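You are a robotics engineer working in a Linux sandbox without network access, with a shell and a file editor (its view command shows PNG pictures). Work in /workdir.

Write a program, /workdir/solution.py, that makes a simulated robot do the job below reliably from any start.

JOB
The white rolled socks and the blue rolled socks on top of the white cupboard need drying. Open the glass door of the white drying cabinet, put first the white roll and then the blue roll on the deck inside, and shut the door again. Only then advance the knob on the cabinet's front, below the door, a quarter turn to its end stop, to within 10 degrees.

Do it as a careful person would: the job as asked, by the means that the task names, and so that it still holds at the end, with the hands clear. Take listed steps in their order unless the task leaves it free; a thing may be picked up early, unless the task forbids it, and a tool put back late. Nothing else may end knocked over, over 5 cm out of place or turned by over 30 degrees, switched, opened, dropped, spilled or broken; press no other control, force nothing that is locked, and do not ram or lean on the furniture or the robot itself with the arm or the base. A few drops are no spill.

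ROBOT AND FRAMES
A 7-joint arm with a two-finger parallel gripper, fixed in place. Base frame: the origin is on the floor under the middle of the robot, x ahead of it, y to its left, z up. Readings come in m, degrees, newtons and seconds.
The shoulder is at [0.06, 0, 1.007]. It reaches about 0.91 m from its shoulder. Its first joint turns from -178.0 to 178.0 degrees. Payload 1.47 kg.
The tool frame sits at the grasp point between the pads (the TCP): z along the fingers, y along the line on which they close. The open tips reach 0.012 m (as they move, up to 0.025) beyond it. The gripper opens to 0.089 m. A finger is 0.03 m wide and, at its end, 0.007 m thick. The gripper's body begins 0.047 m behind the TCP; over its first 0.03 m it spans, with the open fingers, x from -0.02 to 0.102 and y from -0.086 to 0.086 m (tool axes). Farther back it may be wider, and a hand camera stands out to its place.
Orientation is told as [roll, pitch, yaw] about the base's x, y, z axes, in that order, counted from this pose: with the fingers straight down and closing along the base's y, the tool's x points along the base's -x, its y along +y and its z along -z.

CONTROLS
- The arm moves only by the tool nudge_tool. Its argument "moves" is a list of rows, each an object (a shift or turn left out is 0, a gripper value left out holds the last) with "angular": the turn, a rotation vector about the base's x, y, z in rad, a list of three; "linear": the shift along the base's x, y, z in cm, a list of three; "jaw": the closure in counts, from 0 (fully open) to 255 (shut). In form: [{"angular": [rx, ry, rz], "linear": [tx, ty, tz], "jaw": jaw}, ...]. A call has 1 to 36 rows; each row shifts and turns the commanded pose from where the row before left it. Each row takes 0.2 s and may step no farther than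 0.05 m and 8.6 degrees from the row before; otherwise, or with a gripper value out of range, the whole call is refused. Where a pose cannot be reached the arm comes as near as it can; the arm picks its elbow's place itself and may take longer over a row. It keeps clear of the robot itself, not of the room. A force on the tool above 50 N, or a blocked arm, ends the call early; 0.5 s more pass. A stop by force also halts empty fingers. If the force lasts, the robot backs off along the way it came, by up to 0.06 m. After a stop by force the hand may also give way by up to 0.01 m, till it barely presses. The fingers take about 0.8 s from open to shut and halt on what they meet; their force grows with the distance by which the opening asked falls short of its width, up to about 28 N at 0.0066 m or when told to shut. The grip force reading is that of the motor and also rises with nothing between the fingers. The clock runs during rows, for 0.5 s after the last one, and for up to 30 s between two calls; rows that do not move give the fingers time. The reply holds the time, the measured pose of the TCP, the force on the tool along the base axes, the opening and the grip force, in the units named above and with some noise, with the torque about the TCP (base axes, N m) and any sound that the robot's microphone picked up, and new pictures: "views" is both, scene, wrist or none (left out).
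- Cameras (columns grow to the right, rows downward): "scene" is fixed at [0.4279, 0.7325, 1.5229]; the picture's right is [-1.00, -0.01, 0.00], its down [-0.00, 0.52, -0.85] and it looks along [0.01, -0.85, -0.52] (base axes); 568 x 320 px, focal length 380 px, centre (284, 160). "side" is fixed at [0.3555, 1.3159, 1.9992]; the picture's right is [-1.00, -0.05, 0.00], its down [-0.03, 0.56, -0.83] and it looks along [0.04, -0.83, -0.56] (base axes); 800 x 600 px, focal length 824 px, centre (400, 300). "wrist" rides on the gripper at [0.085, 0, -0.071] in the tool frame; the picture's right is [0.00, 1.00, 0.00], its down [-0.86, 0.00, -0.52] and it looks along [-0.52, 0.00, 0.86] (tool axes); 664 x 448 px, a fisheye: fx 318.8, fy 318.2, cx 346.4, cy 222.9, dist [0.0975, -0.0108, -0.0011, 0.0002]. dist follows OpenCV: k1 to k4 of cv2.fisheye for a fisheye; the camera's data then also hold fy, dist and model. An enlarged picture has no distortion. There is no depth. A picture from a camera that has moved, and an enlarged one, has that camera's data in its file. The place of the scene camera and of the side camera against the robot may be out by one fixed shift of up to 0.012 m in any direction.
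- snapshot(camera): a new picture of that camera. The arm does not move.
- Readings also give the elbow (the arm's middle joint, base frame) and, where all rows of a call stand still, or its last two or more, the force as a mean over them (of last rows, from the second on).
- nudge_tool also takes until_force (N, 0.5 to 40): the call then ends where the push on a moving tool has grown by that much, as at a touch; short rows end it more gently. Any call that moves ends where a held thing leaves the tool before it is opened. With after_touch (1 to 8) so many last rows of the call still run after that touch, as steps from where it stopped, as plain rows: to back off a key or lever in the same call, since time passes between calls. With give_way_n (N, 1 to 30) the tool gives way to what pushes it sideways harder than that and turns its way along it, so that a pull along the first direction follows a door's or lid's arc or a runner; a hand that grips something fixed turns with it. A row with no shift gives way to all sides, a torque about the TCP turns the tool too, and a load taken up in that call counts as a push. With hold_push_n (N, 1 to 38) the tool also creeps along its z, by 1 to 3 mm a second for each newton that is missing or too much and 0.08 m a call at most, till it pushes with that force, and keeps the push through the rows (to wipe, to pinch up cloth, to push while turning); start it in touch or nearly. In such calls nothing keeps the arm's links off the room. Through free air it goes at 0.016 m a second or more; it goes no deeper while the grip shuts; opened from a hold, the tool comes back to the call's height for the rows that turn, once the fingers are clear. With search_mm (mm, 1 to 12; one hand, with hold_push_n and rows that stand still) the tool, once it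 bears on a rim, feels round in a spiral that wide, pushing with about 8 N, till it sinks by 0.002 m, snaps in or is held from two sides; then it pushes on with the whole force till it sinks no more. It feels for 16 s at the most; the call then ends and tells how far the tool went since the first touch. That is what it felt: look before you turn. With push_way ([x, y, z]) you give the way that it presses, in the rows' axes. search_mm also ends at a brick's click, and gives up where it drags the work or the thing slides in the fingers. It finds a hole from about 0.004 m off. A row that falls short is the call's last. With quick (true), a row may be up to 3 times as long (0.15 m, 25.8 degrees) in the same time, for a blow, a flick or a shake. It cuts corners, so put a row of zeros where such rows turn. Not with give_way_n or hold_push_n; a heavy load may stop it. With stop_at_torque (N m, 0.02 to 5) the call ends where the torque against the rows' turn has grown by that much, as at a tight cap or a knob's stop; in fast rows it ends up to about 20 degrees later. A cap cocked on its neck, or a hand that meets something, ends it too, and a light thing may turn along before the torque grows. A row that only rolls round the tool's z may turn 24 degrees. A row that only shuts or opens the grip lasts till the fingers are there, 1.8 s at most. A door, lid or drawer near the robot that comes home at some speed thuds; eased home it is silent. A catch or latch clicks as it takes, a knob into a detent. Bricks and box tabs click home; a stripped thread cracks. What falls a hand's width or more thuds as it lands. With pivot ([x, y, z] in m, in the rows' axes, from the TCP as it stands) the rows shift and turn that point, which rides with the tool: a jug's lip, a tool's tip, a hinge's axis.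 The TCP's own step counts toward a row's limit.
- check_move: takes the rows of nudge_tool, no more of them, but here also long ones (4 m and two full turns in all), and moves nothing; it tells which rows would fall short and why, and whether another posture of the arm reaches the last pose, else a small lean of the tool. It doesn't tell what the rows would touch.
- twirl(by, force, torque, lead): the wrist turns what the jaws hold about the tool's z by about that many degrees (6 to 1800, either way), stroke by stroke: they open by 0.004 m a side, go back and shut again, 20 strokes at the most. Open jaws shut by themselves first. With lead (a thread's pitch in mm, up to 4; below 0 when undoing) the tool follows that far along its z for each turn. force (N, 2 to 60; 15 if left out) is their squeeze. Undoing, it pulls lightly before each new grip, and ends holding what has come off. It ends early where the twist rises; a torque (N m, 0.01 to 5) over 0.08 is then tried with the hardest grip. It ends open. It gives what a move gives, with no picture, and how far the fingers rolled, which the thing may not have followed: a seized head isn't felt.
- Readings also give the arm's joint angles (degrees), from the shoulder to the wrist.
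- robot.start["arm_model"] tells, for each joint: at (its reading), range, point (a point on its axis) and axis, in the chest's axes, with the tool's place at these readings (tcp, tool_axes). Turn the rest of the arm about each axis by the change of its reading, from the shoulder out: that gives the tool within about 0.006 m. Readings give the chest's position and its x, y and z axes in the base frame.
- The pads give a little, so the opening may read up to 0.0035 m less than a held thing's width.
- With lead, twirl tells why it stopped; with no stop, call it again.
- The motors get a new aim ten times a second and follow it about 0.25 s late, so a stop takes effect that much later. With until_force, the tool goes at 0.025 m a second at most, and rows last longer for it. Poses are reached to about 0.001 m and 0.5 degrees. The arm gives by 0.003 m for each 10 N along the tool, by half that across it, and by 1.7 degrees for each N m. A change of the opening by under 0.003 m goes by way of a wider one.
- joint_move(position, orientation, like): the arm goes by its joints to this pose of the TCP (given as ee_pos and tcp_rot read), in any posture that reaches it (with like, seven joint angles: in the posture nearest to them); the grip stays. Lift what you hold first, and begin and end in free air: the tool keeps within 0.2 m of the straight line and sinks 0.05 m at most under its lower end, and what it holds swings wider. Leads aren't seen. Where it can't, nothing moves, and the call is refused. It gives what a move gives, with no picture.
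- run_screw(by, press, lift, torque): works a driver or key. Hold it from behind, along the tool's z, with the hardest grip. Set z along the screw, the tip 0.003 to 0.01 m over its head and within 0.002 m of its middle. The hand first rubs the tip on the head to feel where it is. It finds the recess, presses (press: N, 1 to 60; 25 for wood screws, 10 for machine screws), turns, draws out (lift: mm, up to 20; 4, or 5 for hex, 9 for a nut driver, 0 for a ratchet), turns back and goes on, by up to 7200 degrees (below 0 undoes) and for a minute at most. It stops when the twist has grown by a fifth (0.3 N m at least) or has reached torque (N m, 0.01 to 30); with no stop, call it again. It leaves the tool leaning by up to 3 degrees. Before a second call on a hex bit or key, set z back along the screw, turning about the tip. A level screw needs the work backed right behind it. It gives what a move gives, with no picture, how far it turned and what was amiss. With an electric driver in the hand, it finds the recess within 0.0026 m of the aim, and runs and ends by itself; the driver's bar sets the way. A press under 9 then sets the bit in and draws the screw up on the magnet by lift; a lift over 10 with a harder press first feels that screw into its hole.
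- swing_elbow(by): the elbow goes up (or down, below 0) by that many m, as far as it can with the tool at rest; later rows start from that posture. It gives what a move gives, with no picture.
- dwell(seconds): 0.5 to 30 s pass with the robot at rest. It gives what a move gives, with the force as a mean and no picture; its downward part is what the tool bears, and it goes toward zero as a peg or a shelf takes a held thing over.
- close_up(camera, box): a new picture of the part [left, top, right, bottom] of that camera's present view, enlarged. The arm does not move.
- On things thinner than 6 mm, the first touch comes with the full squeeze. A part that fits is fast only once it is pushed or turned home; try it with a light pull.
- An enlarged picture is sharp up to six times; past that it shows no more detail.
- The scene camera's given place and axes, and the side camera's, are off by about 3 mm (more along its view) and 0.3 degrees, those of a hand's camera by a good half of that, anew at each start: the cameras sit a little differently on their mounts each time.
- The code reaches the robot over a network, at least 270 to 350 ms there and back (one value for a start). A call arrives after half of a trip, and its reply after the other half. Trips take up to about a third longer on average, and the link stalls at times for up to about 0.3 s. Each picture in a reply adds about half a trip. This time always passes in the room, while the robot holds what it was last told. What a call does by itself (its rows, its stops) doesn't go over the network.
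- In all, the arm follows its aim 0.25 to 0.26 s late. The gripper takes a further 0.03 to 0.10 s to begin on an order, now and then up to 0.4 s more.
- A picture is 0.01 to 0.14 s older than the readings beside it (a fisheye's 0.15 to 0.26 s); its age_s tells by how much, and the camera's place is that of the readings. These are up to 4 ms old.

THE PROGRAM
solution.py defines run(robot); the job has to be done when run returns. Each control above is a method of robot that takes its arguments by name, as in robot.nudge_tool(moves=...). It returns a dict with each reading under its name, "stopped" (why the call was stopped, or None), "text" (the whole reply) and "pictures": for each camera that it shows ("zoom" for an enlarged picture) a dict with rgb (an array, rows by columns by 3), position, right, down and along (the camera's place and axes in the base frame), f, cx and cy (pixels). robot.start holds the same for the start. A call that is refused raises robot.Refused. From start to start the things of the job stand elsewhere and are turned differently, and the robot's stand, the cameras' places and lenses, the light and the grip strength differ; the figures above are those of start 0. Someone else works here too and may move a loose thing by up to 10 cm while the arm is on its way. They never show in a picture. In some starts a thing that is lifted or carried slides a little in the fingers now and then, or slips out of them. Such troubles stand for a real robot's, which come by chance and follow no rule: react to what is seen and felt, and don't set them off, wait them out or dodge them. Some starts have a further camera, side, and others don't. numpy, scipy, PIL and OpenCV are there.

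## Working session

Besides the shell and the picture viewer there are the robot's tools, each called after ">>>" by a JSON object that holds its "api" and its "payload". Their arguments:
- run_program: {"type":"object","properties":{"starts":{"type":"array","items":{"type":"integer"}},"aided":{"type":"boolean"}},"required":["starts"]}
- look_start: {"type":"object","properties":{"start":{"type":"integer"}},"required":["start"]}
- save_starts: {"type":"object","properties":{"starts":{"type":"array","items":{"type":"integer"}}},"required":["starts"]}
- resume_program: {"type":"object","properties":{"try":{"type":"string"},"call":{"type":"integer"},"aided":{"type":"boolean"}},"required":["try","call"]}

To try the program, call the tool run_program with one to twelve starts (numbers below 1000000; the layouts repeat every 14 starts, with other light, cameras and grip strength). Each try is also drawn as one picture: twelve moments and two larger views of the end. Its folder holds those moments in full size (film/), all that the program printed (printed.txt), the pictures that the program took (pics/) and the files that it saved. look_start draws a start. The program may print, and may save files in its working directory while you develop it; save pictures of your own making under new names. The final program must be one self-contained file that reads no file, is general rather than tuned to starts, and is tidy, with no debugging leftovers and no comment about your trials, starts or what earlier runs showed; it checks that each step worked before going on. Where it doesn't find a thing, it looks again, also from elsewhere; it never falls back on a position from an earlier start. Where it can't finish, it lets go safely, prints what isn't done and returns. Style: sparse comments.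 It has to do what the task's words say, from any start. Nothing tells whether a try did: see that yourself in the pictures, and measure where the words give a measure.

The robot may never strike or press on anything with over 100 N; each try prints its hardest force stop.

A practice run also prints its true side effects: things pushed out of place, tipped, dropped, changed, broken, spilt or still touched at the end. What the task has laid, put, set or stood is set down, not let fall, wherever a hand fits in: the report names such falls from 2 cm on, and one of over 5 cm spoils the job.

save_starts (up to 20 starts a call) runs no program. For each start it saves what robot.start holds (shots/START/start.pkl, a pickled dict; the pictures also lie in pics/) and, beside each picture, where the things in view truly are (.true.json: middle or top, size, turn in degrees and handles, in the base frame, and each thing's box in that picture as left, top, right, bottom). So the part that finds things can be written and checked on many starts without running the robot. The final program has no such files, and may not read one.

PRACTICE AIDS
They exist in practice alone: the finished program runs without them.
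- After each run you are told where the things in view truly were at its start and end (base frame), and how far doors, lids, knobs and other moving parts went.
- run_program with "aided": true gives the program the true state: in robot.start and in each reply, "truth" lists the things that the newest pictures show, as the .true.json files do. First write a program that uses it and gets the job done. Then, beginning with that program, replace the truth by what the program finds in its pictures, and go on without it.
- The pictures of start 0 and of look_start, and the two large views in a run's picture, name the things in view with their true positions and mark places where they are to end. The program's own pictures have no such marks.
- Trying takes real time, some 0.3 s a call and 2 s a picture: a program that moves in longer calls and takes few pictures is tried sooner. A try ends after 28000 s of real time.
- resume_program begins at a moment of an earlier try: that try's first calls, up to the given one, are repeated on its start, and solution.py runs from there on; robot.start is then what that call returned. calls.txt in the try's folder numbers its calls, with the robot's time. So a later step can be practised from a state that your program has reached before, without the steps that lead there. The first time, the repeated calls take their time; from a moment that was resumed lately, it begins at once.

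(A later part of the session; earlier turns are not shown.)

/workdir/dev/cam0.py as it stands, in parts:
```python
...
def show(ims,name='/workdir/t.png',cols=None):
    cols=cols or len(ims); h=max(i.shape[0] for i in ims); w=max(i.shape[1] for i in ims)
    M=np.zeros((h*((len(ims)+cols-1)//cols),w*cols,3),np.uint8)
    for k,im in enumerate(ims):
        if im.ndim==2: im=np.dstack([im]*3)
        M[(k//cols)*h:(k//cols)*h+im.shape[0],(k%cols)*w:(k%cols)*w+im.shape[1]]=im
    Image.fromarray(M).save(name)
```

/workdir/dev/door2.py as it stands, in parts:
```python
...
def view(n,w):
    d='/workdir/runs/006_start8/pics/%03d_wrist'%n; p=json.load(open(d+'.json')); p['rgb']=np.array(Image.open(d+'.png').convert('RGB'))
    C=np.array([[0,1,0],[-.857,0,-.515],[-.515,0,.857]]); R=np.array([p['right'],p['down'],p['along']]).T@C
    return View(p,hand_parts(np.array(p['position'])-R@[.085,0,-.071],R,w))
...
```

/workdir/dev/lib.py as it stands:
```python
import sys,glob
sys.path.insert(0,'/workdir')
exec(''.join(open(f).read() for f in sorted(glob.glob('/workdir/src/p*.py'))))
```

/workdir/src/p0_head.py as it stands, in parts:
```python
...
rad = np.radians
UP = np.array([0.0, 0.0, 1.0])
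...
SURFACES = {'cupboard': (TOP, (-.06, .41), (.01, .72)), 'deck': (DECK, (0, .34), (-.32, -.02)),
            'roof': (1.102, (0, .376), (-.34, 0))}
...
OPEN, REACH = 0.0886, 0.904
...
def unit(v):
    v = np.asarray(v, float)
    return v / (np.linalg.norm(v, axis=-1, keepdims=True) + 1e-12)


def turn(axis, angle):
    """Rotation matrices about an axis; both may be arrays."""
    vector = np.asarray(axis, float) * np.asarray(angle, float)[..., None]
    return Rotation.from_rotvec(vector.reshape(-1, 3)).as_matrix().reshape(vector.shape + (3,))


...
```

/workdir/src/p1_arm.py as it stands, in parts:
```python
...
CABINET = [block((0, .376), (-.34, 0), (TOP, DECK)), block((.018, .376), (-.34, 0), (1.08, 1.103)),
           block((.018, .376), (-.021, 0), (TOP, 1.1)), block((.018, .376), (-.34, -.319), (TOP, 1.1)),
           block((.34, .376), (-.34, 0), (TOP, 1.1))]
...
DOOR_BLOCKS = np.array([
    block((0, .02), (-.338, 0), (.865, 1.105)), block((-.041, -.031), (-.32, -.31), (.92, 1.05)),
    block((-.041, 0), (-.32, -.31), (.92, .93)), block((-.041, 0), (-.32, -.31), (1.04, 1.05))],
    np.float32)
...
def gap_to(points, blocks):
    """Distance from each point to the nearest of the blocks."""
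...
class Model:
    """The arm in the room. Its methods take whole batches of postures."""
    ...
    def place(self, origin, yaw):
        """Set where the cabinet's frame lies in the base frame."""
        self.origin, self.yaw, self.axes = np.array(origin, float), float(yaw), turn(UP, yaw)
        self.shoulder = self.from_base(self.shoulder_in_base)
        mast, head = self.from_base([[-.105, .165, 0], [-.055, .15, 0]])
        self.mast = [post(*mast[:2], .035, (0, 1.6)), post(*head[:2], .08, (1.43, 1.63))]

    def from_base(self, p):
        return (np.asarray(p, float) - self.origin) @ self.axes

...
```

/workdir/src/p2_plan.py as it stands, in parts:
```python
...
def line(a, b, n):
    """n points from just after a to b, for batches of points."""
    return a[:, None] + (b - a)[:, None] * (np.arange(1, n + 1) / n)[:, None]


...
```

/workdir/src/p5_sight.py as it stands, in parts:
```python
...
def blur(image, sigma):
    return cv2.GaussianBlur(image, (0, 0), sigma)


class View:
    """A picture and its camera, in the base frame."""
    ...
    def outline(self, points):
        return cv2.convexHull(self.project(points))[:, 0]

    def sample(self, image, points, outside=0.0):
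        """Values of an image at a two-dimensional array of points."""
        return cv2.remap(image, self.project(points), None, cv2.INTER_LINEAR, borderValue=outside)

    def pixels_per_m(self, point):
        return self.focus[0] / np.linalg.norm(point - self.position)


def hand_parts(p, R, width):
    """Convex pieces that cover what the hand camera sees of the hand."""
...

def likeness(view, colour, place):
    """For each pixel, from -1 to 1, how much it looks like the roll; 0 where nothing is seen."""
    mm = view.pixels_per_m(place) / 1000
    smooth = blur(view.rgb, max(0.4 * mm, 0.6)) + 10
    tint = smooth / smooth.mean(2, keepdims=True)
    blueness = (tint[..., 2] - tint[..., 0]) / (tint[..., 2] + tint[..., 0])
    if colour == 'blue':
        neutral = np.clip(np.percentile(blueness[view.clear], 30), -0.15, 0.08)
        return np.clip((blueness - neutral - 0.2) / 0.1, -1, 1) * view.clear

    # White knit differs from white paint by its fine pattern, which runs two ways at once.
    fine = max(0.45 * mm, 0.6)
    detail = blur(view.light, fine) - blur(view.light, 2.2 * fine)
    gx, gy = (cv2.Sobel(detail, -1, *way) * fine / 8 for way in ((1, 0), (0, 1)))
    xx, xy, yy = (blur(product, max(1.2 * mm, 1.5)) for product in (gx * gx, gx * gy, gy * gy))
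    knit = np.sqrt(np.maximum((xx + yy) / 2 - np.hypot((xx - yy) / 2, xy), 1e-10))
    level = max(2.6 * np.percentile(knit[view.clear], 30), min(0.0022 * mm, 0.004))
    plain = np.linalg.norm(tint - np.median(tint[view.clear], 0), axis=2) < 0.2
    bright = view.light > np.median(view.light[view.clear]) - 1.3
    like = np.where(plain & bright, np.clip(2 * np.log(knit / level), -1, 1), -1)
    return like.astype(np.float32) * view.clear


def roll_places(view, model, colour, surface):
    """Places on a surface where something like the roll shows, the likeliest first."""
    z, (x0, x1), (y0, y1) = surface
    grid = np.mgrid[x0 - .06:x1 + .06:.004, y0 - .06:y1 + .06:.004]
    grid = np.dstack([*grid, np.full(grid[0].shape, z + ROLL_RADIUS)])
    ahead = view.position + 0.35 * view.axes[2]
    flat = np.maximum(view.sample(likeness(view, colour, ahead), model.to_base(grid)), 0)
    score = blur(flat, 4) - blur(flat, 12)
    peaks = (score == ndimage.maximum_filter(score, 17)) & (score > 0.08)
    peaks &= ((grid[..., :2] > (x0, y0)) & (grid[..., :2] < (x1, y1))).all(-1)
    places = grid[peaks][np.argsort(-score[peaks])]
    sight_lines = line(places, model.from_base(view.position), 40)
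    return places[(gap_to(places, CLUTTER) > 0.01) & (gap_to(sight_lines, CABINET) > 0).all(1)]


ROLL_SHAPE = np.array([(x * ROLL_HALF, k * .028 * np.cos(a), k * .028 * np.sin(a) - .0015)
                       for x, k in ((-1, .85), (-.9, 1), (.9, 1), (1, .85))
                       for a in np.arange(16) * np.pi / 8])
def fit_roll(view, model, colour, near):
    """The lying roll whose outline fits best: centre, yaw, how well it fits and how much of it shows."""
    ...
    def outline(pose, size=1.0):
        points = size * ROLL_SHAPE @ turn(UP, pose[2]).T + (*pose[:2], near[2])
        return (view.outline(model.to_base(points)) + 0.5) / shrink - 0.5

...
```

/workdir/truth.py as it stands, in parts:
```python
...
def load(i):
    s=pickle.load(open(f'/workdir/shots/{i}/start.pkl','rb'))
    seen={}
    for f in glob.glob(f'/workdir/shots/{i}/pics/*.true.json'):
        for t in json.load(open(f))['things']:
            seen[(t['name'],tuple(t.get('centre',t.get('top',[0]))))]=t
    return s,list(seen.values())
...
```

```bash
cd /workdir/dev; cat > wd.py <<'E'
# wrist pictures of aided runs with the true rolls
from lib import *
import pickle,glob,json,os
from cam0 import show
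np.set_printoptions(precision=3,suppress=True,linewidth=200)
def index():
    out=[]
    for d in sorted(glob.glob('/workdir/runs/*/calls.pkl')):
        d=os.path.dirname(d); calls=pickle.load(open(d+'/calls.pkl','rb'))
        files=[(f,json.load(open(f))) for f in sorted(glob.glob(d+'/pics/*_wrist.json')+glob.glob(d+'/pics/*_zoom.json')) if '/000_' not in f]
        k=0; truth=None
        for n,(name,args,r,m) in enumerate(calls):
            if name not in('snapshot','close_up') or not m or 'ee_pos' not in r or k>=len(files): continue
            R=Rotation.from_euler('xyz',r['tcp_rot'],degrees=True).as_matrix()*[-1,1,-1]; cam=np.array(r['ee_pos'])+R@[.085,0,-.071]
            f,j=files[k]
            if np.linalg.norm(cam-j['position'])>.004 or (name=='snapshot')!=('wrist' in f): continue
            k+=1
            if 'truth' not in r: continue
            out.append(dict(f=f[:-5],j=j,zoom=name=='close_up',p=np.array(r['ee_pos']),R=R,width=min(r['gripper_width'],OPEN),origin=m['origin'],yaw=m['yaw'],door=m['door'],load=m['load'] is not None,
                            rolls=[(np.array(t['centre']),rad(t['yaw']),t['tilt']) for t in r['truth'] if t['name']=='rolled socks']))
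    return out
def view_of(r): return View(dict(r['j'],rgb=cv2.imread(r['f']+'.png')[...,::-1]),hand_parts(r['p'],r['R'],r['width']))
def model_of(r):
    m=Model([.06,0,1.007]); m.place(r['origin'],r['yaw']); m.door=r['door']; return m
def shown(v,m,c,y):
    pts=c+ROLL_SHAPE@turn(UP,y).T
    if (unit(c-v.position)@v.axes[2])<.4: return 0
    cam=m.from_base(v.position); L=line(m.from_base(pts),cam,40)
    free=(gap_to(L[:,2:],CABINET)>0).all(1)&(gap_to(L@turn(UP,-m.door),DOOR_BLOCKS[:1])>0).all(1)
    return float((v.sample(np.float32(v.clear),pts[None])[0]*free).mean())
if __name__=='__main__':
    I=index(); print(len(I))
    for r in I:
        v,m=view_of(r),model_of(r); r['seen']=[]
        for c,y,t in r['rolls']:
            s=shown(v,m,c,y)
            if s>.3:
                pts=c+.5*ROLL_SHAPE@turn(UP,y).T; rgb=v.sample(v.rgb,pts[None])[0]; b=np.percentile((rgb[:,2]+10)/(rgb[:,0]+10),70)
                r['seen'].append(('blue' if b>1.7 else 'white',c,y,s))
    pickle.dump(I,open('/tmp/wd.pkl','wb'))
    import collections; print(collections.Counter((r['zoom'],s[0]) for r in I for s in r['seen'] if s[3]>.8 and not r['load']))
E
timeout 500 python wd.py; cat > wd1.py <<'E'
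from wd import *
I=[r for r in pickle.load(open('/tmp/wd.pkl','rb')) if 'start318' in r['f'] and not r['zoom']]
ims=[]
for r in I[1],I[4],I[5]:
    v=view_of(r); L=likeness(v,'white',v.position+.35*v.axes[2]); ims+=[v.rgb.astype(np.uint8),np.uint8(127+127*L)]
show(ims,cols=2)
E
timeout 100 python wd1.py; grep -n "def show" -A10 cam0.py
```

```text
0
Counter()
28:def show(ims,name='/workdir/t.png',cols=None):
29-    cols=cols or len(ims); h=max(i.shape[0] for i in ims); w=max(i.shape[1] for i in ims)
30-    M=np.zeros((h*((len(ims)+cols-1)//cols),w*cols,3),np.uint8)
31-    for k,im in enumerate(ims):
32-        if im.ndim==2: im=np.dstack([im]*3)
33-        M[(k//cols)*h:(k//cols)*h+im.shape[0],(k%cols)*w:(k%cols)*w+im.shape[1]]=im
34-    Image.fromarray(M).save(name)Traceback (most recent call last):
  File "/workdir/dev/wd1.py", line 4, in <module>
    for r in I[1],I[4],I[5]:
             ~^^^
IndexError: list index out of range
```

View /workdir/t.png

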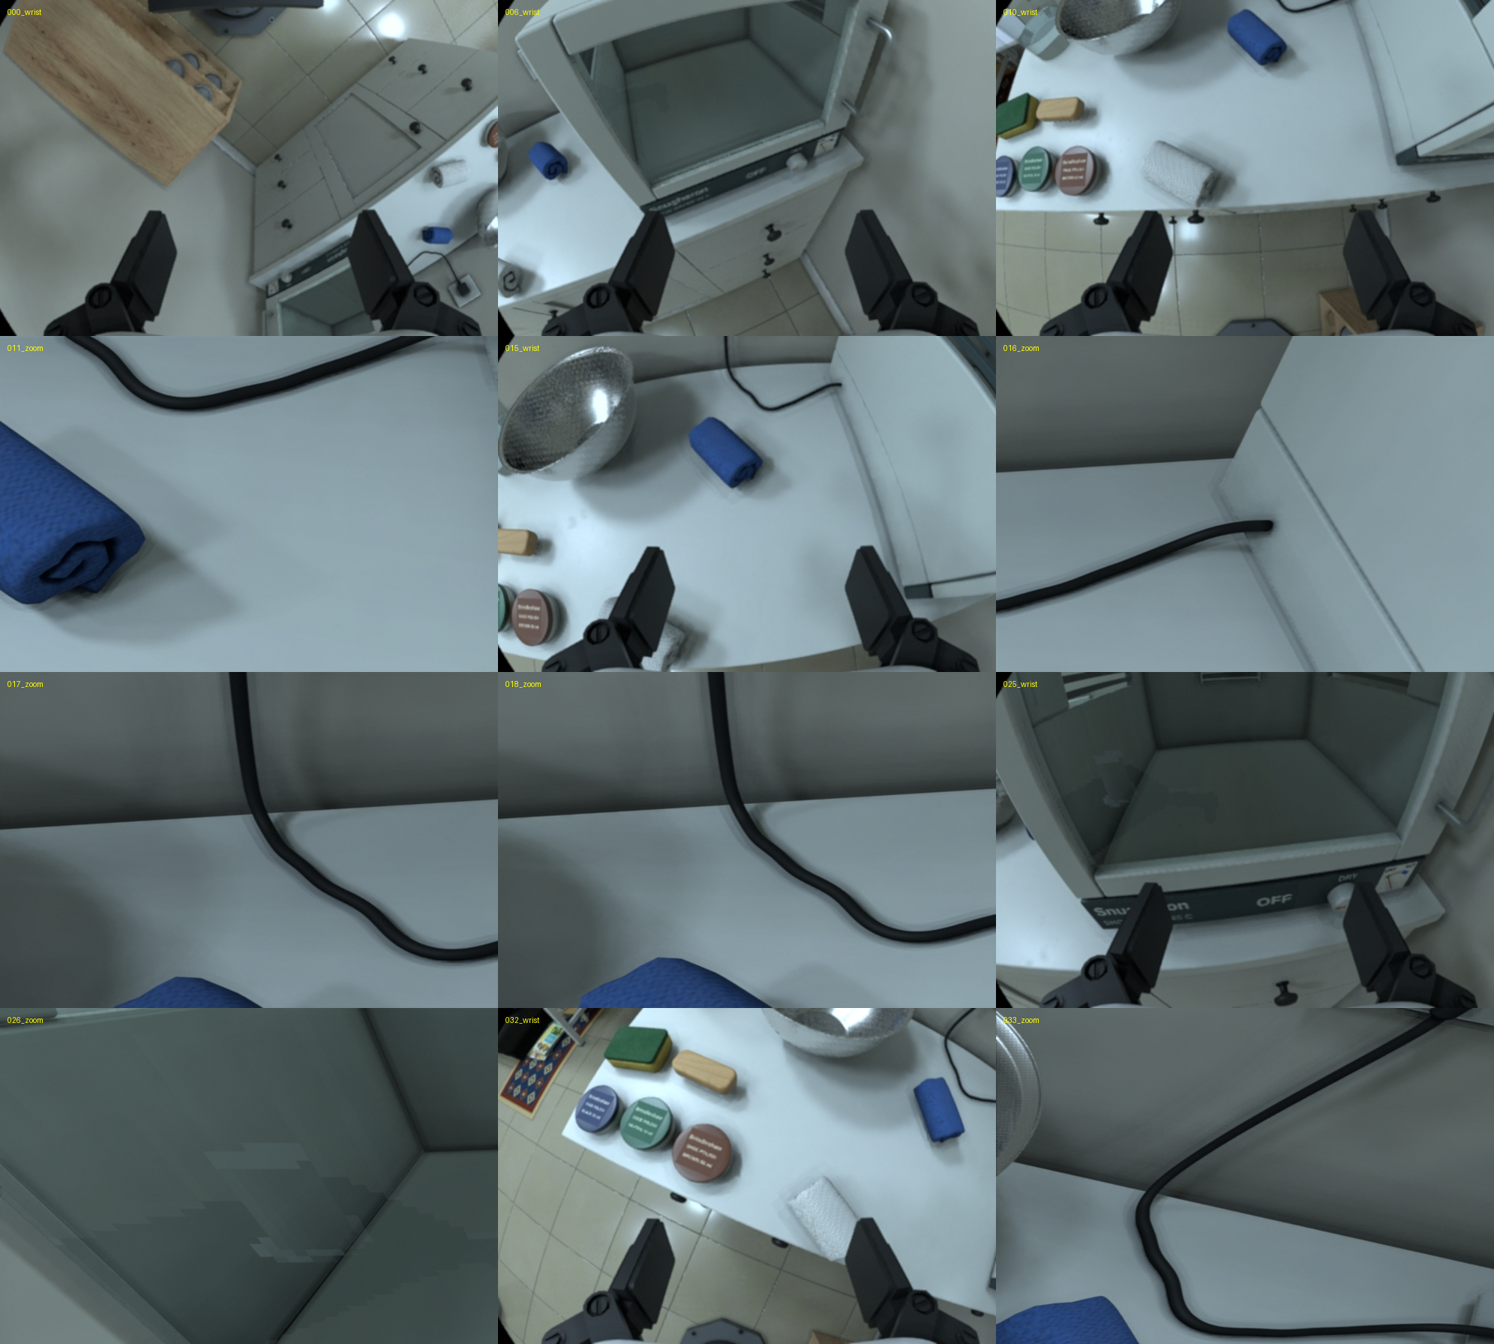

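```bash
cd /workdir/dev; python - <<'E'
import pickle
c=pickle.load(open('/workdir/runs/033_start318/calls.pkl','rb'))
for n,a,r,m in c[:8]: print(n,list(r)[:14],m and list(m))
E
python - <<'E'
s=open('wd.py').read()
s=s.replace("""            if name not in('snapshot','close_up') or not m or 'ee_pos' not in r or k>=len(files): continue
""","""            if 'ee_pos' in r: last=r
            if name not in('snapshot','close_up') or not m or not last or k>=len(files): continue
            r=dict(last,**r)
""").replace("k=0; truth=None","k=0; last=None")
open('wd.py','w').write(s)
E
timeout 500 python wd.py; timeout 100 python wd1.py
```

```text
nudge_tool ['stopped', 'time', 'ee_pos', 'tcp_rot', 'force', 'torque', 'gripper_width', 'grip_force', 'joint angles', 'elbow', "joints allow a turn about the tool's z of", 'chest position', 'chest axes', 'truth'] ['shoulder_in_base', 'door', 'width', 'rolls', 'load', 'knob_in_the_way', 'origin', 'yaw', 'axes', 'shoulder', 'mast']
nudge_tool ['stopped', 'time', 'ee_pos', 'tcp_rot', 'force', 'torque', 'gripper_width', 'grip_force', 'joint angles', 'elbow', "joints allow a turn about the tool's z of", 'chest position', 'chest axes', 'truth'] ['shoulder_in_base', 'door', 'width', 'rolls', 'load', 'knob_in_the_way', 'origin', 'yaw', 'axes', 'shoulder', 'mast']
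nudge_tool ['stopped', 'time', 'ee_pos', 'tcp_rot', 'force', 'torque', 'gripper_width', 'grip_force', 'joint angles', 'elbow', "joints allow a turn about the tool's z of", 'chest position', 'chest axes', 'truth'] ['shoulder_in_base', 'door', 'width', 'rolls', 'load', 'knob_in_the_way', 'origin', 'yaw', 'axes', 'shoulder', 'mast']
snapshot ['stopped', 'taken', 'truth'] ['shoulder_in_base', 'door', 'width', 'rolls', 'load', 'knob_in_the_way', 'origin', 'yaw', 'axes', 'shoulder', 'mast']
nudge_tool ['stopped', 'time', 'ee_pos', 'tcp_rot', 'force', 'torque', 'gripper_width', 'grip_force', 'joint angles', 'elbow', "joints allow a turn about the tool's z of", 'chest position', 'chest axes', 'truth'] ['shoulder_in_base', 'door', 'width', 'rolls', 'load', 'knob_in_the_way', 'origin', 'yaw', 'axes', 'shoulder', 'mast']
nudge_tool ['stopped', 'time', 'ee_pos', 'tcp_rot', 'force', 'torque', 'gripper_width', 'grip_force', 'joint angles', 'elbow', "joints allow a turn about the tool's z of", 'chest position', 'chest axes', 'truth'] ['shoulder_in_base', 'door', 'width', 'rolls', 'load', 'knob_in_the_way', 'origin', 'yaw', 'axes', 'shoulder', 'mast']
snapshot ['stopped', 'taken', 'truth'] ['shoulder_in_base', 'door', 'width', 'rolls', 'load', 'knob_in_the_way', 'origin', 'yaw', 'axes', 'shoulder', 'mast']
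close_up ['stopped', '4.28 times; it has an f, cx and cy of its own', 'truth'] ['shoulder_in_base', 'door', 'width', 'rolls', 'load', 'knob_in_the_way', 'origin', 'yaw', 'axes', 'shoulder', 'mast']
1187
Counter({(False, 'white'): 301, (False, 'blue'): 274, (True, 'white'): 159, (True, 'blue'): 109})
```

View /workdir/t.png

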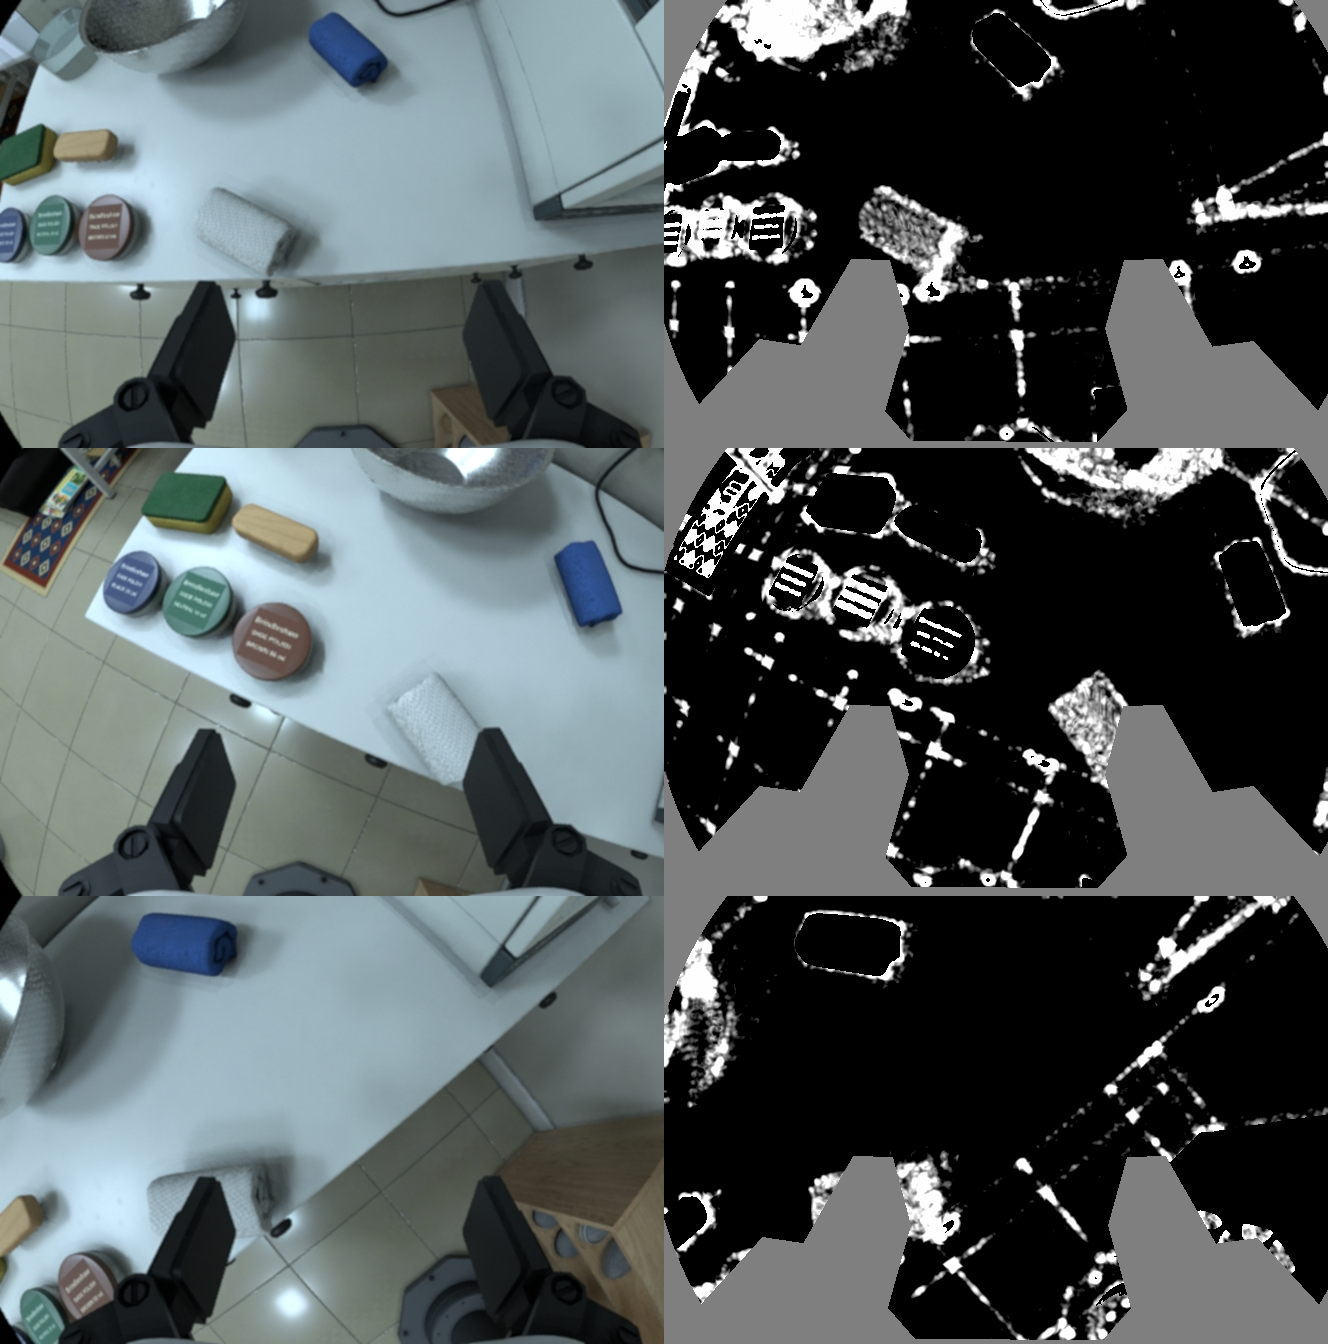

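```bash
cd /workdir/dev; cat > wd2.py <<'E'
from wd import *
import collections
I=pickle.load(open('/tmp/wd.pkl','rb')); S=collections.defaultdict(list)
def knit_of(view,mm):
    fine = max(0.45 * mm, 0.6)
    detail = blur(view.light, fine) - blur(view.light, 2.2 * fine)
    gx, gy = (cv2.Sobel(detail, -1, *way) * fine / 8 for way in ((1, 0), (0, 1)))
    xx, xy, yy = (blur(product, max(1.2 * mm, 1.5)) for product in (gx * gx, gx * gy, gy * gy))
    return np.sqrt(np.maximum((xx + yy) / 2 - np.hypot((xx - yy) / 2, xy), 1e-10))
rows=[]
for r in I:
    for col,c,y,s in r['seen']:
        if col!='white' or s<.8 or r['load']: continue
        v=view_of(r); mm=v.pixels_per_m(c)/1000; k=knit_of(v,mm)
        def ins(z): return cv2.fillConvexPoly(np.zeros(k.shape,np.uint8),np.int32(v.outline(c+z*ROLL_SHAPE@turn(UP,y).T)),1)>0
        body=ins(.8)&v.clear; ring=ins(1.8)&~ins(1.35)&v.clear
        if body.sum()<50 or ring.sum()<50: continue
        rows.append((r['f'].split('/')[-3],r['zoom'],c[2]>.87,r['door']<.5,mm,*np.percentile(k[body],[20,50]),*np.percentile(k[ring],[50,80]),np.percentile(k[v.clear],30)))
pickle.dump(rows,open('/tmp/rows.pkl','wb'))
for zoom in 0,1:
  for deck in 0,1:
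    A=np.array([r[4:] for r in rows if r[1]==zoom and r[2]==deck and not(deck and r[3])])
    for lo,hi in ((0,.7),(.7,.9),(.9,1.2),(1.2,1.7),(1.7,2.5),(2.5,4),(4,99)):
        B=A[(A[:,0]>lo)&(A[:,0]<=hi)]
        if len(B): print('zoom',zoom,'deck',deck,lo,hi,len(B),'body20',np.percentile(B[:,1],[0,10,50])*1000,'body50',np.percentile(B[:,2],[0,10,50])*1000,'ring50',np.percentile(B[:,3],[50,90,100])*1000,'ring80',np.percentile(B[:,4],[50,90])*1000,'p30',np.percentile(B[:,5],[0,50,100])*1000,'b50/p30',np.percentile(B[:,2]/B[:,5],[0,10]))
E
timeout 500 python wd2.py
```

```text
zoom 0 deck 0 0 0.7 26 body20 [0.742 0.853 1.694] body50 [1.395 1.632 2.871] ring50 [0.578 0.999 1.645] ring80 [1.239 2.128] p30 [0.494 0.628 0.735] b50/p30 [2.137 2.81 ]
zoom 0 deck 0 0.7 0.9 22 body20 [1.192 1.587 2.558] body50 [1.728 2.67  3.366] ring50 [0.522 0.686 0.706] ring80 [0.965 1.325] p30 [0.387 0.435 0.649] b50/p30 [2.661 6.042]
zoom 0 deck 0 0.9 1.2 57 body20 [0.279 1.64  3.057] body50 [0.732 2.139 3.659] ring50 [0.465 0.528 0.642] ring80 [0.807 1.102] p30 [0.296 0.439 0.568] b50/p30 [2.474 5.32 ]
zoom 0 deck 0 1.2 1.7 59 body20 [2.92  3.196 4.382] body50 [3.635 3.917 5.338] ring50 [0.496 0.609 0.756] ring80 [0.756 1.167] p30 [0.375 0.493 0.666] b50/p30 [7.271 8.24 ]
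zoom 0 deck 0 1.7 2.5 2 body20 [5.086 5.313 6.219] body50 [6.094 6.365 7.446] ring50 [0.774 0.906 0.939] ring80 [1.336 1.631] p30 [0.556 0.677 0.798] b50/p30 [7.633 8.451]
zoom 0 deck 0 2.5 4 40 body20 [6.775 7.195 8.383] body50 [7.891 8.321 9.534] ring50 [0.604 1.128 1.604] ring80 [1.268 3.162] p30 [0.415 0.612 0.924] b50/p30 [10.486 11.728]
zoom 0 deck 1 0.9 1.2 19 body20 [1.948 2.351 3.128] body50 [2.603 3.107 4.103] ring50 [1.063 1.248 1.431] ring80 [1.556 2.324] p30 [0.763 0.882 1.093] b50/p30 [3.307 3.586]
zoom 0 deck 1 1.2 1.7 72 body20 [2.523 2.879 4.248] body50 [3.357 3.651 5.303] ring50 [1.021 1.142 1.203] ring80 [1.499 2.014] p30 [0.494 0.832 0.998] b50/p30 [4.129 4.538]
zoom 0 deck 1 1.7 2.5 3 body20 [4.578 4.692 5.147] body50 [5.786 5.923 6.47 ] ring50 [0.974 1.074 1.099] ring80 [1.436 1.571] p30 [0.815 0.921 0.984] b50/p30 [6.575 6.679]
zoom 0 deck 1 2.5 4 1 body20 [9.172 9.172 9.172] body50 [10.969 10.969 10.969] ring50 [0.683 0.683 0.683] ring80 [1.389 1.389] p30 [0.646 0.646 0.646] b50/p30 [16.986 16.986]
zoom 1 deck 0 2.5 4 98 body20 [4.453 7.394 9.218] body50 [ 6.26   9.097 10.767] ring50 [0.492 0.627 0.835] ring80 [0.735 0.985] p30 [0.35  0.459 0.711] b50/p30 [12.016 17.787]
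zoom 1 deck 1 1.7 2.5 3 body20 [6.225 6.343 6.814] body50 [8.292 8.372 8.69 ] ring50 [0.953 0.975 0.98 ] ring80 [1.397 1.474] p30 [0.543 0.823 0.948] b50/p30 [9.167 9.348]
zoom 1 deck 1 2.5 4 58 body20 [5.513 7.481 9.032] body50 [ 6.93   8.95  10.773] ring50 [0.84  0.974 1.248] ring80 [1.139 1.942] p30 [0.572 0.828 1.013] b50/p30 [ 9.137 10.415]
```

```bash
cd /workdir/dev; cat > wd3.py <<'E'
from wd import *
import lib,sys,multiprocessing as mp
G=vars(lib); I=pickle.load(open('/tmp/wd.pkl','rb'))
src=open('/workdir/src/p5_sight.py').read(); L=src[src.index('def likeness'):src.index('def roll_places')]
jobs=[(r,s) for r in I for s in r['seen'] if s[0]=='white' and s[3]>.8 and not r['load'] and not r['zoom'] and not(s[1][2]>.87 and r['door']<.5)
      and .25<np.linalg.norm(s[1]-r['j']['position'])<.5]
def one(a):
    (r,(col,c,y,s)),floor,soft=a; exec(L.replace('0.0022',str(floor)),G)
    rgb=cv2.imread(r['f']+'.png')[...,::-1].astype(np.float32)
    if soft: rgb=blur(rgb,soft)+np.random.default_rng(0).normal(0,1.2,rgb.shape); rgb=np.clip(rgb,0,255)
    view=View(dict(r['j'],rgb=rgb),hand_parts(r['p'],r['R'],r['width'])); m=model_of(r)
    places=[p for surface in SURFACES.values() for p in roll_places(view,m,col,surface)[:5]]
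    fits=sorted((fit_roll(view,m,col,p) for p in places),key=lambda f:-f[2]*min(f[3],1))
    for k,f in enumerate(fits):
        if np.linalg.norm(f[0]-m.from_base(c))<.04 and f[2]*f[3]>.2: return k
    return 99
if __name__=='__main__':
    print(len(jobs))
    with mp.Pool(2) as p:
        for floor,soft in eval(sys.argv[1]):
            K=np.array(p.map(one,[(j,floor,soft) for j in jobs],4))
            print(floor,soft,'rank0',(K==0).sum(),'1-2',((K>0)&(K<3)).sum(),'3+',((K>=3)&(K<99)).sum(),'miss',(K==99).sum(),[j[0]['f'][14:].replace('/pics','').replace('_wrist','') for j,k in zip(jobs,K) if k>=3][:8],flush=True)
E
OMP_NUM_THREADS=1 OPENBLAS_NUM_THREADS=1 timeout 570 python wd3.py "[(f,s) for s in (0,.7) for f in (.0022,.0013,.0008)]"
```

```text
131
0.0022 0 rank0 124 1-2 0 3+ 0 miss 7 ['013_start18/005', '018_start102/007', '033_start318/010', '033_start321/010', '033_start321/013', '033_start321/131', '033_start321/133']
0.0013 0 rank0 126 1-2 0 3+ 0 miss 5 ['018_start102/007', '033_start321/010', '033_start321/013', '033_start321/131', '033_start321/133']
0.0008 0 rank0 125 1-2 0 3+ 0 miss 6 ['018_start102/007', '033_start304/010', '033_start321/010', '033_start321/013', '033_start321/131', '033_start321/133']
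0.0022 0.7 rank0 109 1-2 4 3+ 0 miss 18 ['013_start14/020', '013_start18/005', '013_start18/009', '013_start18/011', '018_start102/007', '018_start102/011', '018_start102/014', '018_start99/011']
0.0013 0.7 rank0 123 1-2 0 3+ 0 miss 8 ['013_start18/005', '018_start102/007', '033_start303/006', '033_start318/010', '033_start321/010', '033_start321/013', '033_start321/131', '033_start321/133']
0.0008 0.7 rank0 122 1-2 0 3+ 0 miss 9 ['013_start18/005', '018_start102/007', '033_start303/006', '033_start304/010', '033_start318/010', '033_start321/010', '033_start321/013', '033_start321/131']
```

```bash
cd /workdir; sed -i 's/min(0.0022 \* mm, 0.004)/min(0.0013 * mm, 0.004)/' src/p5_sight.py; cd dev; cat > wd4.py <<'E'
from wd import *
import sys
I=pickle.load(open('/tmp/wd.pkl','rb')); ims=[]
for key in sys.argv[1:]:
    a,b=key.split('/'); r=[r for r in I if a+'/' in r['f'] and '/'+b in r['f']][0]
    v=view_of(r); m=model_of(r); Lk=likeness(v,'white',v.position+.35*v.axes[2]); im=v.rgb.astype(np.uint8).copy()
    for s in r['seen']: cv2.polylines(im,[np.int32(v.outline(s[1]+1.3*ROLL_SHAPE@turn(UP,s[2]).T))],True,(0,255,0) if s[0]=='white' else (255,0,0),1)
    ims+=[cv2.resize(x,None,fx=.7,fy=.7,interpolation=cv2.INTER_AREA) for x in (im,np.uint8(127+127*Lk))]
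    print(key,[(s[0],m.from_base(s[1])) for s in r['seen']])
    for p in [p for surface in SURFACES.values() for p in roll_places(v,m,'white',surface)[:5]]: print('   ',p,fit_roll(v,m,'white',p))
show(ims,cols=4)
E
timeout 200 python wd4.py 018_start102/007 033_start321/010 033_start321/131 013_start18/005 033_start318/010 033_start304/010 | cut -c1-170
```

```text
018_start102/007 [('white', array([-0.005,  0.108,  0.83 ])), ('blue', array([0.149, 0.085, 0.83 ]))]
    [-0.02   0.078  0.83 ] (array([-0.027,  0.067,  0.83 ]), np.float64(1.1828981633974482), np.float64(0.6541158147942995), np.float32(0.600388))
    [0.364 0.242 0.83 ] (array([0.365, 0.267, 0.83 ]), np.float64(-1.0666481633974478), np.float64(0.4719864176570459), np.float32(1.0668126))
    [0.092 0.078 0.83 ] (array([0.119, 0.04 , 0.83 ]), np.float64(-1.3982963267948962), np.float64(0.194709191501232), np.float32(1.0682805))
    [ 0.296 -0.284  0.893] (array([ 0.327, -0.269,  0.893]), np.float64(1.561194490192345), np.float64(0.48968253968253966), np.float32(1.1410003))
    [ 0.3   -0.024  0.893] (array([ 0.327, -0.043,  0.893]), np.float64(-1.373694490192345), np.float64(0.5306201023689813), np.float32(1.123626))
    [ 0.3   -0.084  0.893] (array([ 0.327, -0.043,  0.893]), np.float64(-1.373694490192345), np.float64(0.5306201023689813), np.float32(1.123626))
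    [ 0.296 -0.2    0.893] (array([ 0.331, -0.269,  0.893]), np.float64(1.4807963267948967), np.float64(0.4856837606837606), np.float32(1.1514843))
    [ 0.148 -0.296  0.893] (array([ 0.206, -0.298,  0.893]), np.float64(-0.16710183660255162), np.float64(0.0390094501198896), np.float32(1.0924264))
033_start321/010 [('white', array([0.103, 0.299, 0.83 ])), ('white', array([0.215, 0.155, 0.83 ]))]
    [0.096 0.274 0.83 ] (array([0.101, 0.297, 0.83 ]), np.float64(1.2951713267948963), np.float64(0.8547580354989344), np.float32(1.1031514))
    [0.304 0.022 0.83 ] (array([0.328, 0.038, 0.83 ]), np.float64(-1.2407963267948965), np.float64(0.4758766413442673), np.float32(0.48885235))
    [0.276 0.134 0.83 ] (array([0.306, 0.098, 0.83 ]), np.float64(-1.2128981633974476), np.float64(0.38080295339178594), np.float32(0.6105343))
    [0.152 0.146 0.83 ] (array([0.174, 0.156, 0.83 ]), np.float64(-1.5201713267948964), np.float64(0.30203617613025036), np.float32(1.0487624))
    [-0.052  0.278  0.83 ] (array([-0.085,  0.325,  0.83 ]), np.float64(-0.09749999999999992), np.float64(0.750072189678616), np.float32(0.0680137))
033_start321/131 [('white', array([ 0.084, -0.238,  0.894])), ('white', array([ 0.1  , -0.133,  0.894]))]
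    [0.384 0.478 0.83 ] (array([0.393, 0.486, 0.83 ]), np.float64(0.9145463267948966), np.float64(0.40579864061172477), np.float32(1.2227619))
    [ 0.064 -0.24   0.893] (array([ 0.079, -0.239,  0.893]), np.float64(-0.03562500000000002), np.float64(0.8978448187779133), np.float32(1.0614402))
    [ 0.3   -0.04   0.893] (array([ 0.375, -0.018,  0.893]), np.float64(0.30000000000000004), np.float64(0.2860833397917797), np.float32(1.1160249))
    [ 0.308 -0.296  0.893] (array([ 0.37 , -0.319,  0.893]), np.float64(-0.41039816339744917), np.float64(0.3720781567025209), np.float32(1.0882185))
    [ 0.296 -0.176  0.893] (array([ 0.363, -0.158,  0.893]), np.float64(-0.04499999999999993), np.float64(0.11449432614494326), np.float32(1.0768117))
    [ 0.22  -0.032  0.893] (array([ 0.284, -0.029,  0.893]), np.float64(0.15960183660255112), np.float64(0.24319727891156462), np.float32(1.0781726))
013_start18/005 [('white', array([0.005, 0.108, 0.83 ])), ('white', array([0.159, 0.081, 0.83 ]))]
    [-0.016  0.07   0.83 ] (array([-0.003,  0.101,  0.83 ]), np.float64(1.1824444901923448), np.float64(0.6269474344782343), np.float32(1.1050863))
    [0.384 0.298 0.83 ] (array([0.35, 0.39, 0.83]), np.float64(-0.24), np.float64(0.20618816878659396), np.float32(1.1891955))
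    [0.112 0.098 0.83 ] (array([0.151, 0.088, 0.83 ]), np.float64(-0.8699999999999999), np.float64(0.2601107366393837), np.float32(1.075404))
    [0.16  0.134 0.83 ] (array([0.151, 0.088, 0.83 ]), np.float64(-0.8699999999999999), np.float64(0.2601107366393837), np.float32(1.075404))
    [ 0.308 -0.292  0.893] (array([ 0.334, -0.275,  0.893]), np.float64(1.4003981633974485), np.float64(0.5212540690875762), np.float32(1.0857257))
    [ 0.32  -0.108  0.893] (array([ 0.324, -0.138,  0.893]), np.float64(-1.1678981633974481), np.float64(0.32206632653061223), np.float32(1.081505))
    [ 0.304 -0.176  0.893] (array([ 0.331, -0.134,  0.893]), np.float64(-1.4207963267948962), np.float64(0.30889894419306185), np.float32(1.1103563))
033_start318/010 [('white', array([0.012, 0.3  , 0.83 ])), ('blue', array([0.214, 0.193, 0.83 ]))]
    [-0.012  0.278  0.83 ] (array([0.004, 0.296, 0.83 ]), np.float64(1.0160231633974481), np.float64(0.8291050120629403), np.float32(1.0862696))
    [0.284 0.126 0.83 ] (array([0.32, 0.09, 0.83]), np.float64(-1.235398163397448), np.float64(0.5665976535541754), np.float32(0.41369322))
    [0.304 0.026 0.83 ] (array([0.34 , 0.028, 0.83 ]), np.float64(-1.306194490192345), np.float64(0.6381086803105152), np.float32(0.23455334))
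    [-0.056  0.414  0.83 ] (array([-0.107,  0.368,  0.83 ]), np.float64(-1.4807963267948967), np.float64(0.5913815509410858), np.float32(0.04035087))
    [-0.056  0.038  0.83 ] (array([-0.086,  0.059,  0.83 ]), np.float64(-0.00960183660255165), np.float64(0.9290316902681894), np.float32(0.13417862))
033_start304/010 [('white', array([0.009, 0.298, 0.83 ])), ('blue', array([0.212, 0.193, 0.83 ]))]
    [-0.016  0.262  0.83 ] (array([-0.024,  0.277,  0.83 ]), np.float64(-0.6203981633974482), np.float64(0.46994243036468986), np.float32(1.0051928))
    [0.276 0.122 0.83 ] (array([0.31, 0.1 , 0.83]), np.float64(-1.3607963267948966), np.float64(0.6454849498327759), np.float32(0.3620105))
    [0.156 0.17  0.83 ] (array([0.184, 0.156, 0.83 ]), np.float64(-0.7253981633974482), np.float64(0.18969916019985117), np.float32(1.0548615))
    [0.288 0.022 0.83 ] (array([0.324, 0.038, 0.83 ]), np.float64(-1.5632963267948967), np.float64(0.4204374057315234), np.float32(0.22717565))
    [-0.056  0.414  0.83 ] (array([-0.083,  0.389,  0.83 ]), np.float64(0.04499999999999993), np.float64(0.4221664092975175), np.float32(0.2923101))
```

View /workdir/t.png

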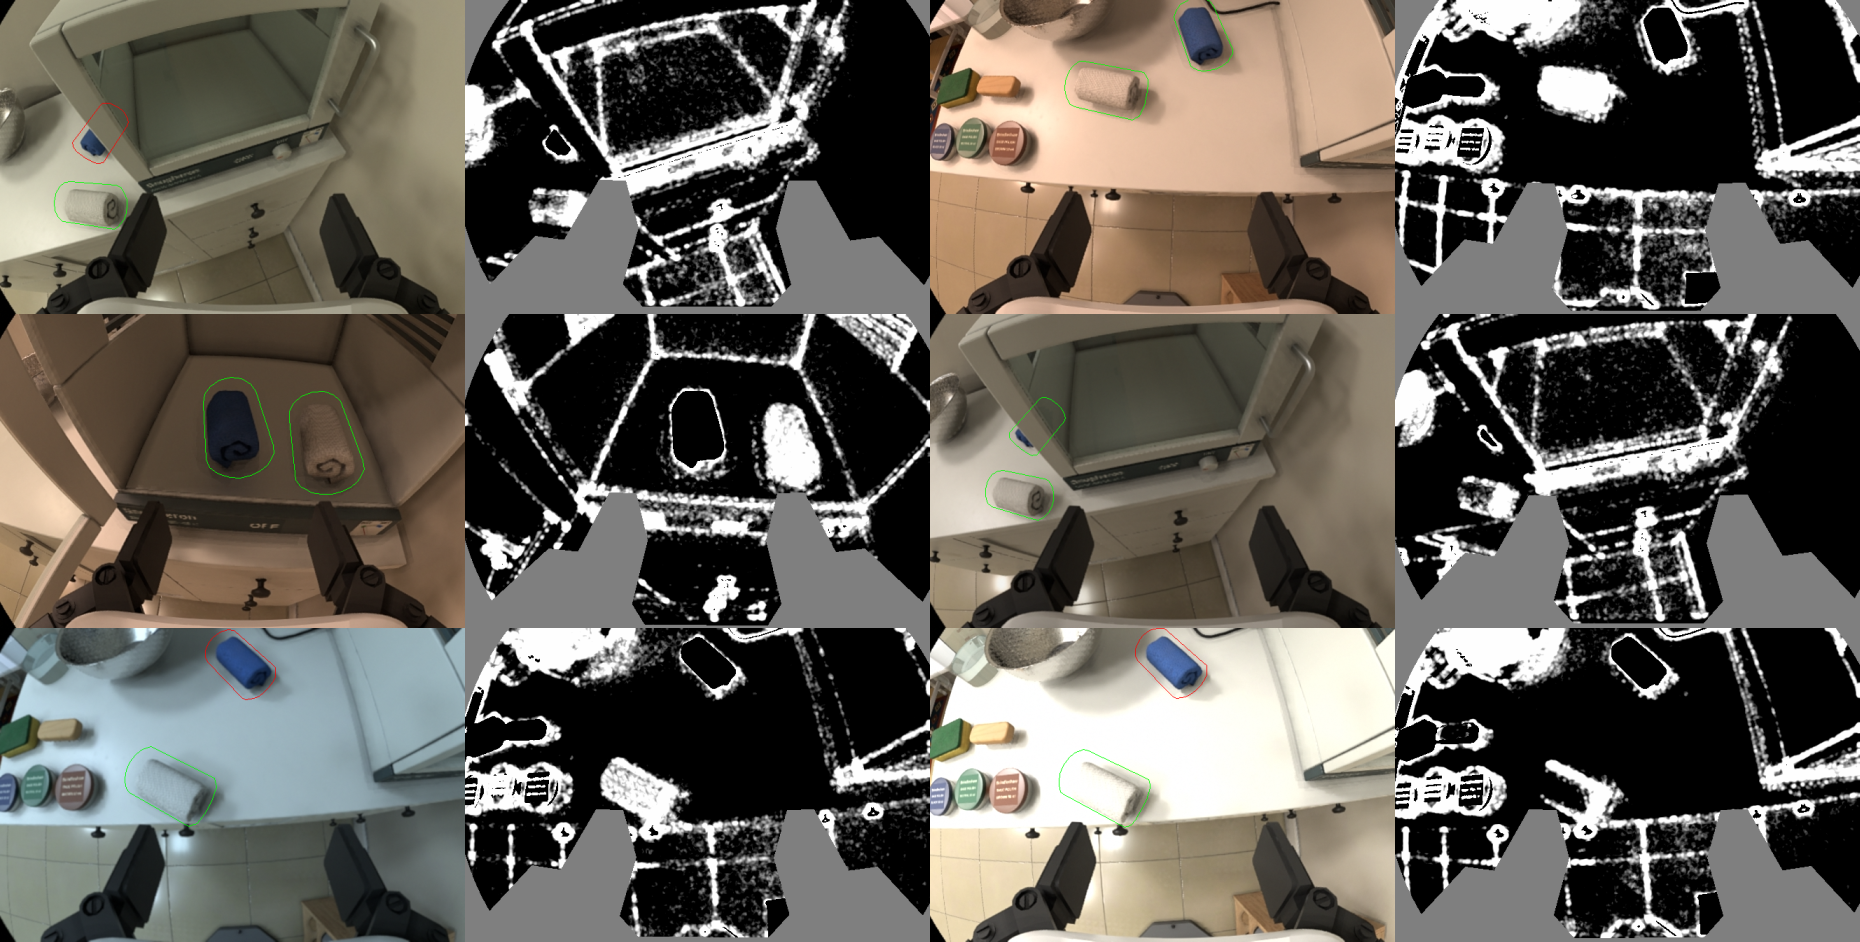

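```bash
cd /workdir; grep -n "fit_roll\|see_roll\|truth" runs/033_start304/log.txt | cut -c1-150 | head -30; cd dev; cat > wd5.py <<'E'
from wd import *
import sys
I=pickle.load(open('/tmp/wd.pkl','rb')); ims=[]
for r in I:
    if sys.argv[1] not in r['f'] or r['load']: continue
    w=[s for s in r['seen'] if s[0]=='white' and s[3]>.6 and s[1][2]<.87]
    if not w or len(ims)>=16: continue
    v=view_of(r); Lk=likeness(v,'white',w[0][1]); im=v.rgb.astype(np.uint8).copy(); cv2.putText(im,r['f'][-9:],(10,40),0,1.2,(255,0,0),2)
    ims+=[cv2.resize(x,(450,int(450*x.shape[0]/x.shape[1])),interpolation=cv2.INTER_AREA) for x in (im,np.uint8(127+127*Lk))]
show(ims,cols=4)
E
timeout 200 python wd5.py start304; python - <<'E'
import glob,cv2,numpy as np
out=[]
for d in sorted(glob.glob('/workdir/runs/0[123][3483]_*')):
    fs=sorted(glob.glob(d+'/pics/*wrist.png'))[2:4]
    if fs: out.append((round(float(max((cv2.imread(f).min(2)>=250).mean() for f in fs)),2),d[14:]))
print(sorted(out)[::-1][:10],len(out))
E
```

```text
5:    # 4 truth door 0.0 | roll [-0.004  0.318  0.83 ] 60 | roll [0.198 0.211 0.83 ] 34 | knob 0.0
12:    # 7 truth door 0.0 | roll [0.009 0.298 0.83 ] 60 | roll [0.212 0.193 0.83 ] 34 | knob 0.0
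13:    . fit_roll ([0.003 0.298 0.83 ] 1.029 0.957 1.026)
14:    -> see_roll white = True [0.003 0.298 0.83 ] 59
16:    # 9 truth door 0.0 | roll [0.009 0.298 0.83 ] 60 | roll [0.212 0.193 0.83 ] 34 | knob 0.0
17:    . fit_roll ([0.212 0.188 0.83 ] 0.612 0.913 1.014)
18:    -> see_roll blue = True [0.212 0.188 0.83 ] 35
26:  # 14 truth door 0.0 | roll [0.009 0.298 0.83 ] 60 | roll [0.212 0.193 0.83 ] 34 | knob 0.0
32:  # 24 truth door 59.5 | roll [0.009 0.298 0.83 ] 60 | roll [0.212 0.193 0.83 ] 34 | knob 0.0
37:  # 30 truth door 59.5 | roll [0.009 0.298 0.83 ] 60 | roll [0.212 0.193 0.83 ] 34 | knob 0.0
43:  # 39 truth door 105.1 | roll [0.009 0.298 0.83 ] 60 | roll [0.212 0.193 0.83 ] 34 | knob 0.0
50:    # 44 truth door 105.1 | roll [0.009 0.298 0.83 ] 60 | roll [0.212 0.193 0.83 ] 34 | knob 0.0 | drawer 0.0
51:    . fit_roll ([0.004 0.296 0.83 ] 1.033 0.951 1.029)
52:    -> see_roll white = True [0.004 0.296 0.83 ] 59
53:    # 47 truth door 105.1 | roll [0.009 0.298 0.83 ] 60 | roll [0.212 0.193 0.83 ] 34 | knob 0.0 | drawer 0.0 | door 0.0
54:    . fit_roll ([0.006 0.298 0.83 ] 1.025 0.947 1.036)
58:  # 50 truth door 105.1 | roll [0.011 0.3   0.885] 65 TOOL [ 0.009 -0.006  0.024] axis [-0.495  0.516 -0.699] | roll [0.212 0.193 0.83 ] 34 | knob 
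61:    # 54 truth door 105.1 | roll [-0.018 -0.256  0.92 ] 3 TOOL [ 0.011 -0.004  0.034] axis [-0.524  0.271 -0.808] | roll [0.212 0.193 0.83 ] 34 | k
67:    # 60 truth door 105.1 | roll [ 0.097 -0.251  0.894] 2 | roll [0.212 0.193 0.83 ] 34 | knob 0.0 | drawer 0.0 | fan 0.0
68:    . fit_roll ([ 0.092 -0.249  0.893] 0.005 0.980 1.025)
69:    -> see_roll white = True [ 0.092 -0.249  0.893] 0
78:    # 72 truth door 105.1 | roll [ 0.097 -0.251  0.894] 2 | roll [0.212 0.193 0.83 ] 34 | knob 0.0 | drawer 0.0
79:    . fit_roll ([0.214 0.188 0.83 ] 0.602 0.927 1.021)
80:    -> see_roll blue = True [0.214 0.188 0.83 ] 34
81:    # 75 truth door 105.1 | roll [ 0.097 -0.251  0.894] 2 | roll [0.213 0.192 0.83 ] 35 | knob 0.0 | drawer 0.0 | drawer 0.0
82:    . fit_roll ([0.215 0.188 0.83 ] 0.605 0.934 1.027)
86:  # 78 truth door 105.1 | roll [ 0.097 -0.251  0.894] 2 | roll [0.189 0.169 0.83 ] 12 TOOL [-0.044 -0.001  0.065] axis [0.352 0.118 0.929] | knob 0
95:    # 81 truth door 105.1 | roll [ 0.097 -0.251  0.894] 2 | roll [0.189 0.169 0.83 ] 12 | knob 0.0 | drawer 0.0 | drawer 0.0
96:    . fit_roll ([0.19  0.164 0.83 ] 0.225 0.935 1.017)
97:    -> see_roll blue = True [0.19  0.164 0.83 ] 13
[(0.18, '033_start304'), (0.02, '033_start335'), (0.02, '024_start205'), (0.02, '018_start101'), (0.02, '013_start21'), (0.02, '013_start16'), (0.01, '024_start211'), (0.01, '018_start97'), (0.01, '013_start22'), (0.01, '013_start17')] 50
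```

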